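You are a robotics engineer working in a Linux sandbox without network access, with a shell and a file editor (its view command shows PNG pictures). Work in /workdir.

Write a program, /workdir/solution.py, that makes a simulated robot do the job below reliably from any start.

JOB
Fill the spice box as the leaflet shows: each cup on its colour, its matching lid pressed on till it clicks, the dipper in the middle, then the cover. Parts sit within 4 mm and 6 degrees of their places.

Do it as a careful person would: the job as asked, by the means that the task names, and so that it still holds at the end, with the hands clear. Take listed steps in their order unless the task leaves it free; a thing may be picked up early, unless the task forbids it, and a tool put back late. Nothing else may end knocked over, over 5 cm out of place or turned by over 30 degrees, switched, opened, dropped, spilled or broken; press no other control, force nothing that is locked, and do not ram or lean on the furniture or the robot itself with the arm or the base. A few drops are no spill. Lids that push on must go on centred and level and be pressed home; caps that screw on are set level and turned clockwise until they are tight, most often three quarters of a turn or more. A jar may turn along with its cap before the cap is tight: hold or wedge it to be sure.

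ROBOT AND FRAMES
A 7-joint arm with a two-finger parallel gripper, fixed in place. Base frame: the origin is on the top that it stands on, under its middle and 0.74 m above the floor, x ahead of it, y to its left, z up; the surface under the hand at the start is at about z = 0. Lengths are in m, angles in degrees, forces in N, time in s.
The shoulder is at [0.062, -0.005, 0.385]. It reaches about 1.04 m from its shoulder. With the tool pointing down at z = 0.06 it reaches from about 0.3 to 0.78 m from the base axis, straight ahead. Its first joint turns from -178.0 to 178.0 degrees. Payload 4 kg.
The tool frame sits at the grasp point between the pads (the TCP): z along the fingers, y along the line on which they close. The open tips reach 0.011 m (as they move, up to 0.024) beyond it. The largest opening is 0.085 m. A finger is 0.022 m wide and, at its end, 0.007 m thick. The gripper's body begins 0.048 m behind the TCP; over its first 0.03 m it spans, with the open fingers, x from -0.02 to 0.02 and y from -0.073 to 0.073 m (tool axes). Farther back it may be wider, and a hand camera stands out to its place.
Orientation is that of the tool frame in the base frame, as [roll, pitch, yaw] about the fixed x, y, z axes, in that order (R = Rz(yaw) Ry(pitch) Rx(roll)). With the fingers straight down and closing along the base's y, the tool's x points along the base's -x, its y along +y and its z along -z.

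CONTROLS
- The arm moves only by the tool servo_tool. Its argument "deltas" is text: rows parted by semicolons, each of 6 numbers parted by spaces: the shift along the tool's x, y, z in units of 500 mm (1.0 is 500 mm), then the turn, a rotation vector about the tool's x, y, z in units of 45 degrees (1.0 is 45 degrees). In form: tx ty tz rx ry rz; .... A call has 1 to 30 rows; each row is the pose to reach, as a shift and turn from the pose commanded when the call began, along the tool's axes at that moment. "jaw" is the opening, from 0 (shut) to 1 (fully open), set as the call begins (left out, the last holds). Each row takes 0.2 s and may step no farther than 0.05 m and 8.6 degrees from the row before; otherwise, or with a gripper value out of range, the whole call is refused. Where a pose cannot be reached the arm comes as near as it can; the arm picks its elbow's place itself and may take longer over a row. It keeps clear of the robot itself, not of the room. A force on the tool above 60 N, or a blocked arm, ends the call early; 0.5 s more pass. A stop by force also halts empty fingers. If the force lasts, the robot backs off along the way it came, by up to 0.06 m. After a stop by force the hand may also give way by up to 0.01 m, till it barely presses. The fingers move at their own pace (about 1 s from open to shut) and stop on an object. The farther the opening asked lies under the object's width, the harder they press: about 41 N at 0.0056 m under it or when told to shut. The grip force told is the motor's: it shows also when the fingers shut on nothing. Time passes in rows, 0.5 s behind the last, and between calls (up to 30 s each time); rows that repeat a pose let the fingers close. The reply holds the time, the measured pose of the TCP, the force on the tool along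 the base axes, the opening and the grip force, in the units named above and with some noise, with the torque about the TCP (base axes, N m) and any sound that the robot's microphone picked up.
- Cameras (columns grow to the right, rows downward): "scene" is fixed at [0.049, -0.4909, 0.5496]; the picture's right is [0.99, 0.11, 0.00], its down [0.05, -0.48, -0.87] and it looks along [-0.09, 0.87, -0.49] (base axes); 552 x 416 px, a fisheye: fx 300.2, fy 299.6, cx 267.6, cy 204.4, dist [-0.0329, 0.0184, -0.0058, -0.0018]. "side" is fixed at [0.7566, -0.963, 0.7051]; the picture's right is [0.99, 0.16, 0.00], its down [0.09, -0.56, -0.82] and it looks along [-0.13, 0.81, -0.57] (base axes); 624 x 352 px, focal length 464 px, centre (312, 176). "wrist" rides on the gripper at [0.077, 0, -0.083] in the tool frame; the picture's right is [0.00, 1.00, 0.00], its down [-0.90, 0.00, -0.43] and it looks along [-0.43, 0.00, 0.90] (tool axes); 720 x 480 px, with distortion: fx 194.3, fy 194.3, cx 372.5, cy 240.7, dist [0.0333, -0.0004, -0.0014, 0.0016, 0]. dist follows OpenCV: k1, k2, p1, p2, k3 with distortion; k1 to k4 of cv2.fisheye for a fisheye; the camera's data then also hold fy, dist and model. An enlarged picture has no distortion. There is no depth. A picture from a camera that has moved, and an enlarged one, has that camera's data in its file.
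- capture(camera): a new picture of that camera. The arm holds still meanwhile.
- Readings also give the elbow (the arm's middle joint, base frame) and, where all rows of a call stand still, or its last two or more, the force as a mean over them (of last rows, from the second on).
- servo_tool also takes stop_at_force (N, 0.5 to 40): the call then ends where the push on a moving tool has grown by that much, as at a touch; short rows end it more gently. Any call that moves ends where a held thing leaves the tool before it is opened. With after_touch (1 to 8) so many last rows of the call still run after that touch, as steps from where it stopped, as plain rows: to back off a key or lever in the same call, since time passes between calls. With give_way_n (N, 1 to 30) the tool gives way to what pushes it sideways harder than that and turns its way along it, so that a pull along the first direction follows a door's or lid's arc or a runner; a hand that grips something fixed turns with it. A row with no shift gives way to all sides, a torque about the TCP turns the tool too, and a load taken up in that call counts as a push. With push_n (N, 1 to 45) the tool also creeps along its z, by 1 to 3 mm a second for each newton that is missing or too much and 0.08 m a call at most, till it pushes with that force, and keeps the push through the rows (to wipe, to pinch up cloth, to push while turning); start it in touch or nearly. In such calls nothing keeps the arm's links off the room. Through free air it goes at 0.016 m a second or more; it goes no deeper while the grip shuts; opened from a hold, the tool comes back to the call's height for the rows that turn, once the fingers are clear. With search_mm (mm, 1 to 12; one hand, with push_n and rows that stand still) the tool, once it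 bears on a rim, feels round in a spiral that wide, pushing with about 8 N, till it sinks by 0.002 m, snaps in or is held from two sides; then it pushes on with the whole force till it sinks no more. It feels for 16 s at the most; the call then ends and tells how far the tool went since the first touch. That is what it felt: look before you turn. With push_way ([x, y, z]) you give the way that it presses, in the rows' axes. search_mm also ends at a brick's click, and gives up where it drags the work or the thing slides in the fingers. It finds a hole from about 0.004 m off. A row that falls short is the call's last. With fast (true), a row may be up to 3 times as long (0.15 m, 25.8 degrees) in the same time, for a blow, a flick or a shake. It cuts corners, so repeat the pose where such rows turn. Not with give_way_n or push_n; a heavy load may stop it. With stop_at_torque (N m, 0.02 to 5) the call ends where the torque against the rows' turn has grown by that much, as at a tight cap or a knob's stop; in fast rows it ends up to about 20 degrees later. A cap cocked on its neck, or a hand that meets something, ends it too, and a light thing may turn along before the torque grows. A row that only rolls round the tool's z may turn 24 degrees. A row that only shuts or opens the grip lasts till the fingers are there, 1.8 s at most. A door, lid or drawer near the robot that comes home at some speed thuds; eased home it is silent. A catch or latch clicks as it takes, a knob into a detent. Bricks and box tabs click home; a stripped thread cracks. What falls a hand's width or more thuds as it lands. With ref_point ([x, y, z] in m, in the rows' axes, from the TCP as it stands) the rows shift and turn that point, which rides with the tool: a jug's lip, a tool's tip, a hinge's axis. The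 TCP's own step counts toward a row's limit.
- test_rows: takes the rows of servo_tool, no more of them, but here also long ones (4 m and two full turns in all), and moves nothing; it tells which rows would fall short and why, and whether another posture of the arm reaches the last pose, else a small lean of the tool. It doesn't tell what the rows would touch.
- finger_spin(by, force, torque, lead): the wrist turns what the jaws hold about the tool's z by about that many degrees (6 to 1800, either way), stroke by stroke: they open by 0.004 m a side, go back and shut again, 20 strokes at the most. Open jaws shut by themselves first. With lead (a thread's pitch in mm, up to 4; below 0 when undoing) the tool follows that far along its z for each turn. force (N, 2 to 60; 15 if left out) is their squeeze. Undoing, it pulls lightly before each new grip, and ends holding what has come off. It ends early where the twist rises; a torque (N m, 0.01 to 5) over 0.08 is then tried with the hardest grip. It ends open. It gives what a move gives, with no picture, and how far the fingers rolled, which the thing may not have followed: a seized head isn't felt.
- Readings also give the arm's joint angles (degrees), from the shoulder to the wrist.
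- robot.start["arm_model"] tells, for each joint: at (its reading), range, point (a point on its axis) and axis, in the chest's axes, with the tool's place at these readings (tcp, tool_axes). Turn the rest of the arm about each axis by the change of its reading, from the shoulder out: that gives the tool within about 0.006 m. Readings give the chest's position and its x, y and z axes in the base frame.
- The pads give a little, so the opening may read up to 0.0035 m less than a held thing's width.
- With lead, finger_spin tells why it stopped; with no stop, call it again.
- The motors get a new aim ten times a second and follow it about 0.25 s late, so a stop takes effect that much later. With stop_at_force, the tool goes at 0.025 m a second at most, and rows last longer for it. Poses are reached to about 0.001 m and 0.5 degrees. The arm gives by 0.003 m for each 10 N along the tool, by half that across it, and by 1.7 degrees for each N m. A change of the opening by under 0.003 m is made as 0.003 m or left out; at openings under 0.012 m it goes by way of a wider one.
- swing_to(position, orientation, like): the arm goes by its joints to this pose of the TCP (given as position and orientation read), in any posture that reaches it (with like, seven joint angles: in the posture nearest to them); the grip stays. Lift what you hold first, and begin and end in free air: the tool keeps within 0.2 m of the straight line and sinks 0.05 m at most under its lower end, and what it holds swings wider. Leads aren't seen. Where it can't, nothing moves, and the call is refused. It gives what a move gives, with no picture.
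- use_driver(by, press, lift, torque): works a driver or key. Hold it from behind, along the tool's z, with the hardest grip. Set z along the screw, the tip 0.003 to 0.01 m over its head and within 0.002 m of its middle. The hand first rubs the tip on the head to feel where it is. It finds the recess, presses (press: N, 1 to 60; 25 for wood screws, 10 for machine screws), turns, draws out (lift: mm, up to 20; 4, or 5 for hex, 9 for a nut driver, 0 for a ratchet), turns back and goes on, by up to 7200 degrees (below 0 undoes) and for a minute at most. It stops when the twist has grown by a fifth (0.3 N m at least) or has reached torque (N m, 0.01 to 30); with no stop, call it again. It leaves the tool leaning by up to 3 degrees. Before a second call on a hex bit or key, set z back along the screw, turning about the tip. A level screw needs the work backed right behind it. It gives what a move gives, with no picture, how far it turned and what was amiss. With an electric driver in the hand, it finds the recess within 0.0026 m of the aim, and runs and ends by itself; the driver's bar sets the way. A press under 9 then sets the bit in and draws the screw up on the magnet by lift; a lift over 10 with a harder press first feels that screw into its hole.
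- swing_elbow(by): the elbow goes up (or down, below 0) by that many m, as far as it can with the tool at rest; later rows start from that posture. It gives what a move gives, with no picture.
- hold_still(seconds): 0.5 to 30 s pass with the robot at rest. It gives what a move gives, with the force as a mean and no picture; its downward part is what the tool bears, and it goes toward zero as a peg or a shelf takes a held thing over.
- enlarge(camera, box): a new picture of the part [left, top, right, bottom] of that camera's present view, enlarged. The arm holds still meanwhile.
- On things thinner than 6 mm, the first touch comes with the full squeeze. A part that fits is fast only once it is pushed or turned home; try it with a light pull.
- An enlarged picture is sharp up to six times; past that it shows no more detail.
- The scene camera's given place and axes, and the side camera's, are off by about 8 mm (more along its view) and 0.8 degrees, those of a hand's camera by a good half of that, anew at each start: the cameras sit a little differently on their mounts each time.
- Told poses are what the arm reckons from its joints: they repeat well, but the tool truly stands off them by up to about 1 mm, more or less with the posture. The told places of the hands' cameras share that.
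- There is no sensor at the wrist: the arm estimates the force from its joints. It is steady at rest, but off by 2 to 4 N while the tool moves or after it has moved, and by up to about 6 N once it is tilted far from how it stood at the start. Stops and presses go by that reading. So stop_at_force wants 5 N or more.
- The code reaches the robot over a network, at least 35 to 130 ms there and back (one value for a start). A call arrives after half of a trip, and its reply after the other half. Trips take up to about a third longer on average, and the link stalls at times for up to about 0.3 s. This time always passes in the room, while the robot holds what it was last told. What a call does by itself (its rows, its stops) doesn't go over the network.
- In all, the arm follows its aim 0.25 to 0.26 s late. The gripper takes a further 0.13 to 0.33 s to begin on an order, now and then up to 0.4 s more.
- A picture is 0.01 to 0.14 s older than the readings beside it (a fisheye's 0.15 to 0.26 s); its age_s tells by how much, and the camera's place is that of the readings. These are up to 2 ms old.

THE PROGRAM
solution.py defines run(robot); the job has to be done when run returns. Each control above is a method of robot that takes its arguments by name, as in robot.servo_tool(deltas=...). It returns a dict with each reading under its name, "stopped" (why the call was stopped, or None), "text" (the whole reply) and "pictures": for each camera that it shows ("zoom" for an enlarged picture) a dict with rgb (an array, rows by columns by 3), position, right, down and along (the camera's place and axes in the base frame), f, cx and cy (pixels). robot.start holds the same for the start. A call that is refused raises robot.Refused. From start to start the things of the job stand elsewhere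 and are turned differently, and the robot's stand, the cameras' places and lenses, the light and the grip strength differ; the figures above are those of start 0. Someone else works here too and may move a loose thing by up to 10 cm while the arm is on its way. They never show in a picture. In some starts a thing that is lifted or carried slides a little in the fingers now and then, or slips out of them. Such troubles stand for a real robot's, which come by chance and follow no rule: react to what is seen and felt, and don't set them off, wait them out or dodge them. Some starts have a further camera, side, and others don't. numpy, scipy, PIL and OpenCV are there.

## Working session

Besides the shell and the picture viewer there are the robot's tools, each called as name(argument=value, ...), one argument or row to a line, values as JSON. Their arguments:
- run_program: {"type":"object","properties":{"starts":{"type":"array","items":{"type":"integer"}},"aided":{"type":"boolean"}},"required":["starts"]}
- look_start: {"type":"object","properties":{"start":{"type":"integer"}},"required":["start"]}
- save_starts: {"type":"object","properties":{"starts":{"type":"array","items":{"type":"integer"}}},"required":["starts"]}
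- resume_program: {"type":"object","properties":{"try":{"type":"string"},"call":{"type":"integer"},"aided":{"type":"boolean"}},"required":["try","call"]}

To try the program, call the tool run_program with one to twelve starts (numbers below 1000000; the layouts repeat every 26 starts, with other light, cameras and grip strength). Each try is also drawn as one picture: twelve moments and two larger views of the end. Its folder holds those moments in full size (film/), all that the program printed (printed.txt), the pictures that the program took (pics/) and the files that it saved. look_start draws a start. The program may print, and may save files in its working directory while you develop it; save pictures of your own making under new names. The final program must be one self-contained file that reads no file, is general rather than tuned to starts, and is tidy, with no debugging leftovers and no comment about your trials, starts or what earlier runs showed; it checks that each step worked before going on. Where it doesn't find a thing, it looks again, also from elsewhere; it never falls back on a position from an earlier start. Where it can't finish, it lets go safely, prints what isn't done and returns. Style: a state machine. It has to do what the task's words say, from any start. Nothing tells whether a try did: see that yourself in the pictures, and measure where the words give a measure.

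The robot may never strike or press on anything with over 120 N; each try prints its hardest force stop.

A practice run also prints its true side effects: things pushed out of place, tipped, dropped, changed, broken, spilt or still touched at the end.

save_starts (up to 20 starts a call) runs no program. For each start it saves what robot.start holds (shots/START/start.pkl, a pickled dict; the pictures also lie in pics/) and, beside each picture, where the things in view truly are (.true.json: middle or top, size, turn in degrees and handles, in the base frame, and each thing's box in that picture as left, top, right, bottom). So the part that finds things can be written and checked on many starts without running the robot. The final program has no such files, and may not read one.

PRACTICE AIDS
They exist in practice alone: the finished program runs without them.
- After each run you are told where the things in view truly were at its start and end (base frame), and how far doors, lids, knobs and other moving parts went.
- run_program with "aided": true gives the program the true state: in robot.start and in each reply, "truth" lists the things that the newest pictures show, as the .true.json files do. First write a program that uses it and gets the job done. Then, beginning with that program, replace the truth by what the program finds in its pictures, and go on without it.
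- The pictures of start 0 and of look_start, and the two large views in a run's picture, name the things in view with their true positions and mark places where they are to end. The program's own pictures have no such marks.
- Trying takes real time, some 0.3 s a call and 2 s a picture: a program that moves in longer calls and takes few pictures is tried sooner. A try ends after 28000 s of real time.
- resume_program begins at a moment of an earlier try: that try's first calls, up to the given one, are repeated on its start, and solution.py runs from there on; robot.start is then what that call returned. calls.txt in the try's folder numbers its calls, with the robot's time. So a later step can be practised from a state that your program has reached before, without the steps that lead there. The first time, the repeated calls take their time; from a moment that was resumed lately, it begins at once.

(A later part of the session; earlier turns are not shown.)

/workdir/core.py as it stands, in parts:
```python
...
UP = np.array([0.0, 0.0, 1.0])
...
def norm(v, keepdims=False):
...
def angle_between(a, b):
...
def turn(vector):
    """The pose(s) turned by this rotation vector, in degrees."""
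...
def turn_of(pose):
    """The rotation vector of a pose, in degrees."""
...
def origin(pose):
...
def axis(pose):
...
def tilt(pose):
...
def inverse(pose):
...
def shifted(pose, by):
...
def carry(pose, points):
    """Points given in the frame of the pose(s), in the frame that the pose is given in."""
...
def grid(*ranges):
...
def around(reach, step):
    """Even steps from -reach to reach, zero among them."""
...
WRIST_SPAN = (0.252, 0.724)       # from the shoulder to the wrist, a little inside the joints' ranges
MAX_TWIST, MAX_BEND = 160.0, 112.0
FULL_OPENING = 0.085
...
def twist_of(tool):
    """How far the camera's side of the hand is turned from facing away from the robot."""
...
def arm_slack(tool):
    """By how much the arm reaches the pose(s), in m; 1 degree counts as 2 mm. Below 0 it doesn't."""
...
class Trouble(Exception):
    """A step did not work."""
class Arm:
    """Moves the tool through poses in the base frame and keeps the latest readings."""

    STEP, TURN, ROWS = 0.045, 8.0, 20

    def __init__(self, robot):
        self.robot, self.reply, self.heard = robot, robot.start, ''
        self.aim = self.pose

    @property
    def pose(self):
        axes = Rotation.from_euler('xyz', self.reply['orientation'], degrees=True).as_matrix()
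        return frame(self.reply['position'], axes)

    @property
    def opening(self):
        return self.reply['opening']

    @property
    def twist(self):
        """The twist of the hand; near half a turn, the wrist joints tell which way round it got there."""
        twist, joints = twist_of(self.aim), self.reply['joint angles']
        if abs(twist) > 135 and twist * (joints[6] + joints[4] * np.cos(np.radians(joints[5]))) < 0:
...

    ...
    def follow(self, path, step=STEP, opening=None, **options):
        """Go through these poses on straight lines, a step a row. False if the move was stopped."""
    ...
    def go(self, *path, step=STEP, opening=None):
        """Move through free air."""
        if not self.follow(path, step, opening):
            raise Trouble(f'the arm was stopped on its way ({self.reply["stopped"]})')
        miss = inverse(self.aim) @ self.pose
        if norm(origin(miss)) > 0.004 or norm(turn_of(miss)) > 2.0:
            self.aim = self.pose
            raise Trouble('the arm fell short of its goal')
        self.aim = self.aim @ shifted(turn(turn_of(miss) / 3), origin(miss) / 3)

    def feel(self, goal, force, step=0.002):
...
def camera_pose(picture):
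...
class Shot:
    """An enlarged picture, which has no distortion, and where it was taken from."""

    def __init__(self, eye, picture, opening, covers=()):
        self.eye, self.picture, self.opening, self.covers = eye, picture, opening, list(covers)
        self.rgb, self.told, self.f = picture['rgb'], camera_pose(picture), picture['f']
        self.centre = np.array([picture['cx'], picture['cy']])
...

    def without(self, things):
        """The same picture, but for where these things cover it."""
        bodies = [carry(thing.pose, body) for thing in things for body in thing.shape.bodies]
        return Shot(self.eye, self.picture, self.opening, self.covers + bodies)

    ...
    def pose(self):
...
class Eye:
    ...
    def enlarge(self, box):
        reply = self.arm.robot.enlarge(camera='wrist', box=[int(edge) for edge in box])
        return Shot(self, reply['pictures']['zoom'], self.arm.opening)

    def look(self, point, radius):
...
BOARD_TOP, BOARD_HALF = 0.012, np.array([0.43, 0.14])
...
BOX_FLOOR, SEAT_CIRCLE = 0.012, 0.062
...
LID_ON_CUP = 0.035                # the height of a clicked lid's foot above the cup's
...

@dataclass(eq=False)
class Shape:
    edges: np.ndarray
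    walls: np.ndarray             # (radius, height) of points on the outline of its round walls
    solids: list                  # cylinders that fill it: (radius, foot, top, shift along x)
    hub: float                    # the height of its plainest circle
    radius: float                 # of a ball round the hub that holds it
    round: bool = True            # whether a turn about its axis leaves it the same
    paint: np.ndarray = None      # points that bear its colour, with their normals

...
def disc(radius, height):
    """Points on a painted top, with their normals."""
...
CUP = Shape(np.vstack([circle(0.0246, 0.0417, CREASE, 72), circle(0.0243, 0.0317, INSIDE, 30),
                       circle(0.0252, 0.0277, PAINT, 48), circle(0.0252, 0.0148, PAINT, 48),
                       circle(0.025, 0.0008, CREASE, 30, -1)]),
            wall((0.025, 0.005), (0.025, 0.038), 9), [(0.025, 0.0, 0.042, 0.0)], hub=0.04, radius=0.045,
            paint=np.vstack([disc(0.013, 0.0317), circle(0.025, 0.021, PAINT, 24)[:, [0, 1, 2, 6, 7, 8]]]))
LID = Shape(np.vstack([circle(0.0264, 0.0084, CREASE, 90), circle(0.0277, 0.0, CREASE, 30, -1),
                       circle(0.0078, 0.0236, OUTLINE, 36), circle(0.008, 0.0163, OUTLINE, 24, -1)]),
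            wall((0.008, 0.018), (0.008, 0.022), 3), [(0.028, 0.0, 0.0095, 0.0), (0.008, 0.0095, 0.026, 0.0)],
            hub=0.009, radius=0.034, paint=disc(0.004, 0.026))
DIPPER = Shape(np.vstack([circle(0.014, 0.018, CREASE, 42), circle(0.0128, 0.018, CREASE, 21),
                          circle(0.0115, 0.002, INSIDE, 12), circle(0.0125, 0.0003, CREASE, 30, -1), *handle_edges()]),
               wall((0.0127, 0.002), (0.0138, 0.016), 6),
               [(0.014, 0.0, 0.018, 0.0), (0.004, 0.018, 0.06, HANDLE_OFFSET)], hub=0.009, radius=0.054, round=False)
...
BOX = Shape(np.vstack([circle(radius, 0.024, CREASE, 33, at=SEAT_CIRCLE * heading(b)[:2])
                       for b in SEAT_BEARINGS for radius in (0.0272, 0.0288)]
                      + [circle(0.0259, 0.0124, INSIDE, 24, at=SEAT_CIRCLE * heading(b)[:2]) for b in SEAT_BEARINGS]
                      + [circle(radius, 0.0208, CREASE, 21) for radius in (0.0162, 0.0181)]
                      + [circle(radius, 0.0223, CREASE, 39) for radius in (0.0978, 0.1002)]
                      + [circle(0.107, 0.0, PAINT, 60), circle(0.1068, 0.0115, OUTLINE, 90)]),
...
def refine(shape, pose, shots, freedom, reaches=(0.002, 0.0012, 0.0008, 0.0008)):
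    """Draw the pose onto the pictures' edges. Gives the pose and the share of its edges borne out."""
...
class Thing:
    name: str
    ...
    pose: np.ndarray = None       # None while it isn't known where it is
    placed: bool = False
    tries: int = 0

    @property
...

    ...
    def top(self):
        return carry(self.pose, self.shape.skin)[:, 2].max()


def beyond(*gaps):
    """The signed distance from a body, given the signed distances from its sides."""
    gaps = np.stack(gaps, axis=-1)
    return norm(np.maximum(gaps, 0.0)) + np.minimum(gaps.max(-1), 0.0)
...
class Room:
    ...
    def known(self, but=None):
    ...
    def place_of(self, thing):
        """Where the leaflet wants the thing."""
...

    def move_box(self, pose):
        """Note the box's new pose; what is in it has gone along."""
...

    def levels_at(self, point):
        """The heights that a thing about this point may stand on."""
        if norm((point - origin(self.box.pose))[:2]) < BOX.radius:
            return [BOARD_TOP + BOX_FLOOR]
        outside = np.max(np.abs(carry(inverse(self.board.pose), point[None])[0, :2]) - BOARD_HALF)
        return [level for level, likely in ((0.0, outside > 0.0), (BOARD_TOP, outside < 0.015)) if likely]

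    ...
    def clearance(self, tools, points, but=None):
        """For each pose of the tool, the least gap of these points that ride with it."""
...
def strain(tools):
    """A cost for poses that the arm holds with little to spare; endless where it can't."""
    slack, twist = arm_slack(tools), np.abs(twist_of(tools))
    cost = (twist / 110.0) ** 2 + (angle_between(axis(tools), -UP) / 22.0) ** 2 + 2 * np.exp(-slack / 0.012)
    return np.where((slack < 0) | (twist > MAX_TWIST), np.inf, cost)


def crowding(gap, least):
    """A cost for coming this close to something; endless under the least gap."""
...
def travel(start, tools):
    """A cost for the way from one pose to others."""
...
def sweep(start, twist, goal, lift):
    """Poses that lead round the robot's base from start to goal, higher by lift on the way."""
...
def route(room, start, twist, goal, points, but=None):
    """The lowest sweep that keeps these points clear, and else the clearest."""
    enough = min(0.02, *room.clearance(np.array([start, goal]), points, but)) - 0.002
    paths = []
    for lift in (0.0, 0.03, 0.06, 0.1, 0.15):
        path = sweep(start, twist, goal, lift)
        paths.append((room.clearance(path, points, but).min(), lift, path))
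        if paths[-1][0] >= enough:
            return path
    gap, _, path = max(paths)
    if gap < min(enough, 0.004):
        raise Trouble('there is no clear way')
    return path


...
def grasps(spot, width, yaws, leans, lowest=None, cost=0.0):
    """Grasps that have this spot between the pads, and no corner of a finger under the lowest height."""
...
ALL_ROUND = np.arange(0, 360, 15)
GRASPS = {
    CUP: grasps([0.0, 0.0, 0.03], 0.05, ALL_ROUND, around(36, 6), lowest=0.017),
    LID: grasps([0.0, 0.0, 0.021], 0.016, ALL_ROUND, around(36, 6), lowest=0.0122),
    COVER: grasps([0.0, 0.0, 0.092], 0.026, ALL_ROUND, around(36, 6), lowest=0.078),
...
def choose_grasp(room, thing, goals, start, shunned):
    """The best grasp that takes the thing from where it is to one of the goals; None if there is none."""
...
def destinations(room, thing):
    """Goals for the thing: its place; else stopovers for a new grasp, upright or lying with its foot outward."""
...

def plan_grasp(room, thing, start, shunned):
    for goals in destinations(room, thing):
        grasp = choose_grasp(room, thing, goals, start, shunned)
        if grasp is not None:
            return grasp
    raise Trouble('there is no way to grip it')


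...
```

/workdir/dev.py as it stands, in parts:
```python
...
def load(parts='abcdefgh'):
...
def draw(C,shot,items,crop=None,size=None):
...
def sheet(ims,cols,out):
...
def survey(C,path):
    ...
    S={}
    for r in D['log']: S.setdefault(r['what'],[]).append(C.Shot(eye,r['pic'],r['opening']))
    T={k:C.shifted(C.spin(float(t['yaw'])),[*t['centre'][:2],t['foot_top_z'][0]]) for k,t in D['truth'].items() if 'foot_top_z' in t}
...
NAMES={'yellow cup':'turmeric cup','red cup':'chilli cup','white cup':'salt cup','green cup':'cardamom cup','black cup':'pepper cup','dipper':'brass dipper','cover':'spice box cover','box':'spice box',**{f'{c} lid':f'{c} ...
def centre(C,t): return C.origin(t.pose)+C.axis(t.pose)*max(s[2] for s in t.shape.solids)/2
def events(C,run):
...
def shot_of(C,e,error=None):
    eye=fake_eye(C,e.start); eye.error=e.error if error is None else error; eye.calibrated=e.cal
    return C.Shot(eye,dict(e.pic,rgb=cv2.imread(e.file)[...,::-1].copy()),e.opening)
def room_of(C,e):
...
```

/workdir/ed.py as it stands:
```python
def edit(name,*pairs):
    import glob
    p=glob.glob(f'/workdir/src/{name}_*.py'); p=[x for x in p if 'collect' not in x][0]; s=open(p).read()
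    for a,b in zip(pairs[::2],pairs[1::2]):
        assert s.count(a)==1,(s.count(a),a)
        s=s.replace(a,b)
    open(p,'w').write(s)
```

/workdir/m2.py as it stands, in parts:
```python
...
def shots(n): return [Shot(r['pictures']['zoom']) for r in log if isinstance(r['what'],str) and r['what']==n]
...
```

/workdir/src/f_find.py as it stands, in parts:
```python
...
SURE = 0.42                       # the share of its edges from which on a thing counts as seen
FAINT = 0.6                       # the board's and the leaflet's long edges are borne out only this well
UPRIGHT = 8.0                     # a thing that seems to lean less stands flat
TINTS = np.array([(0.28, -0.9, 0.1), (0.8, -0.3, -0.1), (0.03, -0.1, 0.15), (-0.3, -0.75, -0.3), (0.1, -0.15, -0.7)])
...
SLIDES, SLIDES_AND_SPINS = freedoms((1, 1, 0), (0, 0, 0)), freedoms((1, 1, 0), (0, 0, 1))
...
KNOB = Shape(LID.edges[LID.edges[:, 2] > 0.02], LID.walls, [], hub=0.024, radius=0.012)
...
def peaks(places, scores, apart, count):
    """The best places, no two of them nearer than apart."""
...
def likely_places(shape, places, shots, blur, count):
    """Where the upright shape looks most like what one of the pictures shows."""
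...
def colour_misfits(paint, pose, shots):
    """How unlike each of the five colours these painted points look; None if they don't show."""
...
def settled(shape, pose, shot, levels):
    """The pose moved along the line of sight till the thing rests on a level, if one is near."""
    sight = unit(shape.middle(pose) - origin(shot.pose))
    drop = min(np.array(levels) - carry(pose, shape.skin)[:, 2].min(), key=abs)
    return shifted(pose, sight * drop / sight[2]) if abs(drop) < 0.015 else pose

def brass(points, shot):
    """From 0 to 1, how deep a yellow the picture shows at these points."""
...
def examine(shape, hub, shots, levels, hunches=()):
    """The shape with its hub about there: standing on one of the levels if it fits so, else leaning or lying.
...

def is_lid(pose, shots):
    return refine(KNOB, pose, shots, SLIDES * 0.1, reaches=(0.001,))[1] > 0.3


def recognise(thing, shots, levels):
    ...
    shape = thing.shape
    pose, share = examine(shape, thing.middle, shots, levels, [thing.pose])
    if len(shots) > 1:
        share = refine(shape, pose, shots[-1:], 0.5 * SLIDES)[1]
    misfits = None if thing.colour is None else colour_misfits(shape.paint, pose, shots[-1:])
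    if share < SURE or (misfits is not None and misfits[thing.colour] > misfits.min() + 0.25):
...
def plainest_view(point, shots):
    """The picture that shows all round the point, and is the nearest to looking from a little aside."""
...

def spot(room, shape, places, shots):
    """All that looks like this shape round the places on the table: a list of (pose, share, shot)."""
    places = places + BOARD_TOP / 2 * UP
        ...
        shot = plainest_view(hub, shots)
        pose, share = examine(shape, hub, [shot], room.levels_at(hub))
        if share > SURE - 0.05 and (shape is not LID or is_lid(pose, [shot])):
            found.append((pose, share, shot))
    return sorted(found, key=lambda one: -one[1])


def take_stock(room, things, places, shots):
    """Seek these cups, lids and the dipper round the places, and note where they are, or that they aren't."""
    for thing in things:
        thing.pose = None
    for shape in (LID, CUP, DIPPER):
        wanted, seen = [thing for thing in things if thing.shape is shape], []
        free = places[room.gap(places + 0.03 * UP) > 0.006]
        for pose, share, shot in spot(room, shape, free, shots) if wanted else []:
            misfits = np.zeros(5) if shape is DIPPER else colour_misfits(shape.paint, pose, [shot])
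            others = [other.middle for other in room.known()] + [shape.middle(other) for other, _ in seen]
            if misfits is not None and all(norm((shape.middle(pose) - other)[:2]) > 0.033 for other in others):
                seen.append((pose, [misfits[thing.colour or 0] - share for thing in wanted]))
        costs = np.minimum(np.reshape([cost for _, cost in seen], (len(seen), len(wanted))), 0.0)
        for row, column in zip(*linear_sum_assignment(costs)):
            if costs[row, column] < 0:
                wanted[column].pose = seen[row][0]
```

```bash
cd /workdir && cp -r src src_012 && cat > e1.py <<'E'
from ed import edit
# --- eye: the tool's pose comes with each picture
edit('c','''    def __init__(self, eye, picture, opening, covers=()):
        self.eye, self.picture, self.opening, self.covers = eye, picture, opening, list(covers)
''','''    def __init__(self, eye, picture, tool, opening, covers=()):
        self.eye, self.picture, self.tool, self.opening, self.covers = eye, picture, tool, opening, list(covers)
''','return Shot(self.eye, self.picture, self.opening, self.covers + bodies)','return Shot(self.eye, self.picture, self.tool, self.opening, self.covers + bodies)',
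'''    @property
    def tool(self):
        return self.told @ inverse(self.eye.told_mount)

''','',
'''        reply = self.arm.robot.enlarge(camera='wrist', box=[int(edge) for edge in box])
        return Shot(self, reply['pictures']['zoom'], self.arm.opening)
''','''        self.arm.reply = self.arm.robot.enlarge(camera='wrist', box=[int(edge) for edge in box])
        return Shot(self, self.arm.reply['pictures']['zoom'], self.arm.pose, self.arm.opening)
''')
# --- arm
edit('b','MAX_TWIST, MAX_BEND = 160.0, 112.0','MAX_TWIST, MAX_BEND, MAX_LEAN = 160.0, 112.0, 58.0',
'''    @property
    def twist(self):
        """The twist of the hand; near half a turn, the wrist joints tell which way round it got there."""
        twist, joints = twist_of(self.aim), self.reply['joint angles']
''','''    @property
    def joints(self):
        return self.reply['joint angles']

    @property
    def twist(self):
        """The twist of the hand; near half a turn, the wrist joints tell which way round it got there."""
        twist, joints = twist_of(self.aim), self.joints
''',
'''        """Move through free air."""
        if not self.follow(path, step, opening):
            raise Trouble(f'the arm was stopped on its way ({self.reply["stopped"]})')
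        miss = inverse(self.aim) @ self.pose
        if norm(origin(miss)) > 0.004 or norm(turn_of(miss)) > 2.0:
            self.aim = self.pose
            raise Trouble('the arm fell short of its goal')
        self.aim = self.aim @ shifted(turn(turn_of(miss) / 3), origin(miss) / 3)
''','''        """Move through free air, and make up for a small miss."""
        for way in (path, path[-1:]):
            if not self.follow(way, step, opening):
                raise Trouble(f'the arm was stopped on its way ({self.reply["stopped"]})')
            miss = inverse(self.aim) @ self.pose
            size = max(norm(origin(miss)) / 0.002, norm(turn_of(miss)) / 1.5)
            if size < 1:
                self.aim = self.aim @ shifted(turn(turn_of(miss) / 3), origin(miss) / 3)
                return
            self.aim = self.pose
            if size > 5:
                break
        if size > 2:
            raise Trouble('the arm fell short of its goal')

    def raise_elbow(self):
        self.reply = self.robot.swing_elbow(by=0.4)

    def repose(self, joints):
        """Take the posture nearest to these joint angles; the tool ends where it is."""
        self.reply = self.robot.swing_to(position=self.reply['position'], orientation=self.reply['orientation'],
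                                         like=[float(angle) for angle in joints])
        self.aim = self.pose
''')
# --- room
edit('e','''    placed: bool = False
    tries: int = 0
''','''    lost_at: np.ndarray = None    # the point about which it went missing
    placed: bool = False
    clicked: bool = False
    tries: int = 0
''','''        return carry(self.pose, self.shape.skin)[:, 2].max()

''','''        return carry(self.pose, self.shape.skin)[:, 2].max()

    def lose(self):
        self.lost_at, self.pose = self.middle, None

''',
'''    def move_box(self, pose):''','''    def in_place(self, thing):
        miss = inverse(self.place_of(thing)) @ thing.pose
        return norm(origin(miss)) < 0.003 and (tilt(miss) if thing.shape.round else norm(turn_of(miss))) < 4.5

    def move_box(self, pose):''',
'''    def levels_at(self, point):
        """The heights that a thing about this point may stand on."""
        if norm((point - origin(self.box.pose))[:2]) < BOX.radius:
            return [BOARD_TOP + BOX_FLOOR]
''','''    def levels_at(self, point, shape):
        """The heights that a thing of this shape may stand on about this point."""
        if norm((point - origin(self.box.pose))[:2]) < BOX.radius:
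            return [BOARD_TOP + BOX_FLOOR + LID_ON_CUP * (shape is LID)]
''',
'''    cost = (twist / 110.0) ** 2 + (angle_between(axis(tools), -UP) / 22.0) ** 2 + 2 * np.exp(-slack / 0.012)
    return np.where((slack < 0) | (twist > MAX_TWIST), np.inf, cost)
''','''    cost = (twist / 110.0) ** 2 + (lean / 22.0) ** 2 + 2 * np.exp(-slack / 0.012)
    return np.where((slack < 0) | (twist > MAX_TWIST) | (lean > MAX_LEAN), np.inf, cost)
''','slack, twist = arm_slack(tools), np.abs(twist_of(tools))','slack, twist, lean = arm_slack(tools), np.abs(twist_of(tools)), angle_between(axis(tools), -UP)',
'''    """The lowest sweep that keeps these points clear, and else the clearest."""
    enough = min(0.02, *room.clearance(np.array([start, goal]), points, but)) - 0.002
    paths = []
    for lift in (0.0, 0.03, 0.06, 0.1, 0.15):
        path = sweep(start, twist, goal, lift)
        paths.append((room.clearance(path, points, but).min(), lift, path))
        if paths[-1][0] >= enough:
            return path
    gap, _, path = max(paths)
    if gap < min(enough, 0.004):
        raise Trouble('there is no clear way')
    return path
''','''    """The lowest sweep, or else the shortest detour, that keeps these points clear; failing that the clearest."""
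    def paths():
        for lift in (0.0, 0.03, 0.06, 0.1, 0.15):
            yield sweep(start, twist, goal, lift)
        direct = np.concatenate([[start], sweep(start, twist, goal, 0.0)])
        stations = direct[np.linspace(0, len(direct) - 1, 5).astype(int), None]
        stations = shifted(stations, grid(around(0.15, 0.075), around(0.15, 0.075), [0.0, 0.08, 0.2])).reshape(-1, 4, 4)
        cost = travel(start, stations) + travel(goal, stations) + strain(stations) / 50
        cost += crowding(room.clearance(stations, points, but), 0.02)
        for station in stations[np.argsort(cost)[:min(120, np.isfinite(cost).sum())]]:
            yield np.concatenate([sweep(start, twist, station, 0.0), sweep(station, twist_of(station), goal, 0.0)])

    enough = min(0.02, *room.clearance(np.array([start, goal]), points, but)) - 0.002
    clearest, widest = None, min(enough, 0.004)
    for path in paths():
        gap = room.clearance(path, points, but).min()
        if gap >= enough:
            return path
        if gap > widest:
            clearest, widest = path, gap
    if clearest is None:
        raise Trouble('there is no clear way')
    return clearest
''')
edit('g','CUP: grasps([0.0, 0.0, 0.03], 0.05, ALL_ROUND, around(36, 6), lowest=0.017),','CUP: grasps([0.0, 0.0, 0.03], 0.05, ALL_ROUND, around(54, 6), lowest=0.017),',
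'LID: grasps([0.0, 0.0, 0.021], 0.016, ALL_ROUND, around(36, 6), lowest=0.0122),','LID: grasps([0.0, 0.0, 0.021], 0.016, ALL_ROUND, around(42, 6), lowest=0.0122),',
'''def plan_grasp(room, thing, start, shunned):
    for goals in destinations(room, thing):
        grasp = choose_grasp(room, thing, goals, start, shunned)
        if grasp is not None:
            return grasp
    raise Trouble('there is no way to grip it')
''','''def plan_grasp(room, thing, start, shunned):
    """The grasp for the first of the thing's destinations that has one; None if none has."""
    found = (choose_grasp(room, thing, goals, start, shunned) for goals in destinations(room, thing))
    return next((grasp for grasp in found if grasp is not None), None)
''')
# --- finding
edit('f','''    """The pose moved along the line of sight till the thing rests on a level, if one is near."""''','''    """The pose moved along the line of sight till the thing rests on a level, unless it is well above."""''',
'if abs(drop) < 0.015 else pose','if drop > -0.015 else pose',
'''def is_lid(pose, shots):
    return refine(KNOB, pose, shots, SLIDES * 0.1, reaches=(0.001,))[1] > 0.3
''','''def knob_share(pose, shots):
    """How well the pictures bear out the knob of a lid in this pose."""
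    return refine(KNOB, pose, shots, SLIDES * 0.1, reaches=(0.001,))[1]
''',
'''    pose, share = examine(shape, thing.middle, shots, levels, [thing.pose])
    if len(shots) > 1:
        share = refine(shape, pose, shots[-1:], 0.5 * SLIDES)[1]
''','''    pose = examine(shape, thing.middle, shots, levels, [thing.pose])[0]
    share = refine(shape, pose, shots[-1:], 0.5 * SLIDES)[1]
''',
'''    """All that looks like this shape round the places on the table: a list of (pose, share, shot)."""''','''    """All that looks like this shape round the places on the table."""''',
'''        pose, share = examine(shape, hub, [shot], room.levels_at(hub))
        if share > SURE - 0.05 and (shape is not LID or is_lid(pose, [shot])):
            found.append((pose, share, shot))
    return sorted(found, key=lambda one: -one[1])
''','''        pose, share = examine(shape, hub, [shot], room.levels_at(hub, shape))
        misfits = np.zeros(5) if shape is DIPPER else colour_misfits(shape.paint, pose, [shot])
        if share > SURE - 0.05 and misfits is not None:
            found.append(Sighting(shape, pose, misfits - share, knob_share(pose, [shot]) if shape is LID else 0.0))
    return found
''',
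'''def spot(room, shape, places, shots):''','''@dataclass(eq=False)
class Sighting:
    shape: Shape
    pose: np.ndarray
    doubts: np.ndarray            # for each colour; under 0 it may be so
    knob: float


def spot(room, shape, places, shots):''')
s=open('src/f_find.py').read(); i=s.index('def take_stock')
s=s[:i]+'''def take_stock(room, things, places, shots):
    """Seek these cups, lids and the dipper round the places, and note where they are, or that they aren't."""
    def doubt(thing, sighting, knob):
        """From afar a cup and a lid look alike but for the knob."""
        knob = {LID: knob - KNOB_SHOWS, CUP: KNOB_SHOWS - knob, DIPPER: 0.0}[thing.shape]
        if sighting.shape is not thing.shape or knob < -0.06:
            return 0.0
        return min(sighting.doubts[thing.colour or 0] - 2 * min(knob, 0.1), 0.0)

    def near(point, other):
        return norm((point - other)[:2]) < 0.03

    for thing in things:
        thing.pose = None
    free = places[room.gap(places + 0.03 * UP) > 0.006]
    shapes = ([LID, CUP] if any(thing.shape.round for thing in things) else []) + [DIPPER] * (room.dipper in things)
    sightings = [one for shape in shapes for one in spot(room, shape, free, shots)]
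    groups = []                   # each holds the sightings of one thing
    for one in sorted(sightings, key=lambda one: one.doubts.min() - one.knob):
        middle = one.shape.middle(one.pose)
        if not any(near(middle, other.middle) for other in room.known()):
            group = next((group for group in groups if near(middle, group[0].shape.middle(group[0].pose))), None)
            groups.append([one]) if group is None else group.append(one)
    doubts = [[[doubt(thing, one, max(other.knob for other in group)) for one in group] for thing in things]
              for group in groups]
    costs = np.reshape([[min(each) for each in row] for row in doubts], (len(groups), len(things)))
    for row, column in zip(*linear_sum_assignment(costs)):
        if costs[row, column] < 0:
            things[column].pose = groups[row][np.argmin(doubts[row][column])].pose


'''
open('src/f_find.py','w').write(s)
edit('f',"UPRIGHT = 8.0 ","KNOB_SHOWS = 0.25                 # the share of a knob's edges that tells a lid from a cup\nUPRIGHT = 8.0 ")
E
python3 e1.py && python3 - <<'E'
import re
s=open('/workdir/dev.py').read()
s=s.replace("C.Shot(eye,r['pic'],r['opening'])","C.Shot(eye,r['pic'],C.camera_pose(r['pic'])@C.inverse(eye.told_mount),r['opening'])")
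s=s.replace("cv2.imread(e.file)[...,::-1].copy()),e.opening)","cv2.imread(e.file)[...,::-1].copy()),getattr(e,'tool',e.aim),e.opening)")
open('/workdir/dev.py','w').write(s)
E
cat > t26.py <<'E'
from dev import *
C=load('abcdefg'); np.set_printoptions(precision=2,suppress=True,legacy='1.25',linewidth=200)
for run in sys.argv[1:]:
    ev=events(C,run); E=[e for e in ev if e.state=='list_parts'][:4]
    if len(E)<4: continue
    room,_=room_of(C,E[0]); shots=[shot_of(C,e) for e in E]; T=E[-1].truth; t0=time.time()
    places=C.carry(room.board.pose,C.grid(C.around(0.66,0.004),C.around(0.3,0.004),[0.0]))
    C.take_stock(room,room.parts[:-1],places,shots); out=[]
    for p in room.parts[:-1]:
        tr=T.get(NAMES[p.name])
        if p.pose is None or tr is None: out.append(p.name+' NONE'); continue
        d=1000*C.norm(centre(C,p)-tr['centre'])
        if d>5 or abs(C.tilt(p.pose)-tr['tilt'])>8: out.append(p.name+' %.0f t%.0f/%d'%(d,C.tilt(p.pose),tr['tilt']))
    print(run,'%.0fs'%(time.time()-t0),' | '.join(out),flush=True)
E
R=($(cd runs; ls -d 01[012]_*)); (timeout 570 python3 t26.py ${R[@]:0:10} > o1.txt 2>&1 &) ; sleep 1; timeout 570 python3 t26.py ${R[@]:10}; sleep 10; cat o1.txt
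```

```text
012_start15 12s dipper NONE
012_start18 12s dipper NONE
012_start2 13s black cup 6 t10/0
012_start21 12s dipper NONE
012_start23 12s dipper NONE
012_start25 12s dipper NONE
012_start3 13s black cup 7 t15/0
012_start5 13s green cup 8 t16/0 | black cup 7 t12/0
012_start6 13s white lid NONE | dipper NONE
012_start9 13s dipper NONE
010_start4 13s yellow cup 10 t24/17 | black cup 6 t13/0
010_start9 12s dipper NONE
011_start13 12s black cup 6 t10/0
011_start41 12s dipper NONE
011_start53 12s 
011_start6 12s white lid NONE | dipper NONE
011_start9 13s 
012_start0 13s dipper NONE
012_start10 13s dipper NONE
```

```bash
cd /workdir && python3 - <<'E'
s=open('src/f_find.py').read(); i=s.index('@dataclass(eq=False)\nclass Sighting')
s=s[:i]+'''@dataclass(eq=False)
class Sighting:
    shape: Shape
    pose: np.ndarray
    doubts: np.ndarray            # for each colour; under 0 it may be so
    knob: float

    def is_near(self, point):
        return norm((self.shape.middle(self.pose) - point)[:2]) < 0.03


def spot(room, shape, places, shots):
    """All that looks like this shape round the places on the table, but for the known things."""
    places = places[room.gap(places + 0.03 * UP) > 0.006] + BOARD_TOP / 2 * UP
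    if shape is DIPPER:
        spots = places[:, None] + disc(0.009, shape.hub)[:, :3]
        scores = np.max([brass(spots, shot.without(room.known())).mean(1) for shot in shots], axis=0)
        hubs = peaks(places + shape.hub * UP, scores - 0.3, 0.025, 4)
    else:
        hubs = [place + shape.hub * UP for place in likely_places(shape, places, shots, 0.003, 12)]
    for hub in hubs:
        shot = plainest_view(hub, shots)
        pose, share = examine(shape, hub, [shot], room.levels_at(hub, shape))
        misfits = np.zeros(1) if shape is DIPPER else colour_misfits(shape.paint, pose, [shot])
        if share > SURE - 0.05 and misfits is not None:
            sighting = Sighting(shape, pose, misfits - share, knob_share(pose, [shot]) if shape is LID else 0.0)
            if not any(sighting.is_near(other.middle) for other in room.known()):
                yield sighting


def identify(things, sightings):
    """Share the sightings out among the things. From afar a cup and a lid look alike but for the knob."""
    def doubt(thing, sighting, group):
        knob = max(other.knob for other in group) - KNOB_SHOWS
        credit = {LID: knob, CUP: -knob, DIPPER: 0.0}[thing.shape]
        if sighting.shape is not thing.shape or credit < -0.07:
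            return 0.0
        return min(sighting.doubts[thing.colour or 0] - 2 * min(credit, 0.1), 0.0)

    groups = []                   # each holds the sightings at one spot
    while sightings:
        best = min(sightings, key=lambda one: one.doubts.min() - one.knob)
        groups.append([one for one in sightings if one.is_near(best.shape.middle(best.pose))])
        sightings = [one for one in sightings if one not in groups[-1]]
    costs = [[min(doubt(thing, one, group) for one in group) for thing in things] for group in groups]
    for row, column in zip(*linear_sum_assignment(np.reshape(costs, (len(groups), len(things))))):
        if costs[row][column] < 0:
            things[column].pose = min(groups[row], key=lambda one: doubt(things[column], one, groups[row])).pose


def take_stock(room, things, places, shots):
    """Seek these cups, lids and the dipper round the places, and note where they are, or that they aren't."""
    for thing in things:
        thing.pose = None
    for shapes in ((LID, CUP), (DIPPER,)):
        wanted = [thing for thing in things if thing.shape in shapes]
        if wanted:
            identify(wanted, [sighting for shape in shapes for sighting in spot(room, shape, places, shots)])


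'''
open('src/f_find.py','w').write(s)
E
cat > t23.py <<'E'
from dev import *
C=load('abcdefg'); np.set_printoptions(precision=2,suppress=True,legacy='1.25',linewidth=200)
ev=events(C,sys.argv[1]); E=[e for e in ev if e.state=='list_parts'][:4]; room,_=room_of(C,E[0]); shots=[shot_of(C,e) for e in E]
ex=C.examine; ims=[]; at=np.array(E[-1].truth[NAMES[sys.argv[2]]]['centre'])
def spy(shape,hub,sh,*a):
    r=ex(shape,hub,sh,*a)
    if C.norm((hub-at)[:2])<0.04:
        print('  ',{C.LID:'lid',C.CUP:'cup',C.DIPPER:'dip'}[shape],hub*1000,C.origin(r[0])*1000,'t%.0f %.2f'%(C.tilt(r[0]),r[1]), C.knob_share(r[0],sh) if shape is C.LID else '',shape.round and C.colour_misfits(shape.paint,r[0],sh))
        ims.append(draw(C,sh[0],[(shape,r[0],(255,0,255))],(hub,0.06),330))
    return r
C.examine=spy
places=C.carry(room.board.pose,C.grid(C.around(0.66,0.004),C.around(0.3,0.004),[0.0]))
C.take_stock(room,room.parts[:-1],places,shots); print(at)
ims.append(draw(C,C.plainest_view(at,shots),[],(at,0.06),330))
sheet(ims,4,'v/a.png')
E
python3 t23.py 012_start6 'white lid'; grep -v 'J#' runs/012_start6/log.txt | sed -n 9,22p | grep white
```

```text
   cup [442.76 215.56  46.  ] [450.75 205.96  19.68] t18 0.55  [0.83 0.85 0.08 0.79 0.79]
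[0.43 0.22 0.02]
      white cup [671.1  99.7  12. ] t0.0 ERR [1.1 0.7 0. ] t0 y60.0
      white lid [435.2 218.2   9. ] t18.7 ERR [0.2 1.1 0.3] t19 y32.0
```

```bash
cd /workdir && python3 -c "
from ed import edit
edit('f','likely_places(shape, places, shots, 0.003, 12)','likely_places(shape, places, shots, 0.003, 18)')"; R=($(cd runs; ls -d 01[012]_*)); (timeout 570 python3 t26.py ${R[@]:0:10} > o1.txt 2>&1 &) ; sleep 1; timeout 570 python3 t26.py ${R[@]:10}; sleep 10; cat o1.txt
```

```text
012_start15 22s 
012_start18 17s 
012_start2 15s black cup 6 t10/0
012_start21 17s 
012_start23 15s 
012_start25 17s 
012_start3 17s black cup 7 t15/0
012_start5 16s green cup 8 t16/0 | black cup 7 t12/0
012_start6 16s 
012_start9 13s 
010_start4 22s yellow cup 10 t24/17 | black cup 6 t13/0
010_start9 22s 
011_start13 15s black cup 6 t10/0
011_start41 17s 
011_start53 14s 
011_start6 16s 
011_start9 15s 
012_start0 15s 
012_start10 15s 
```

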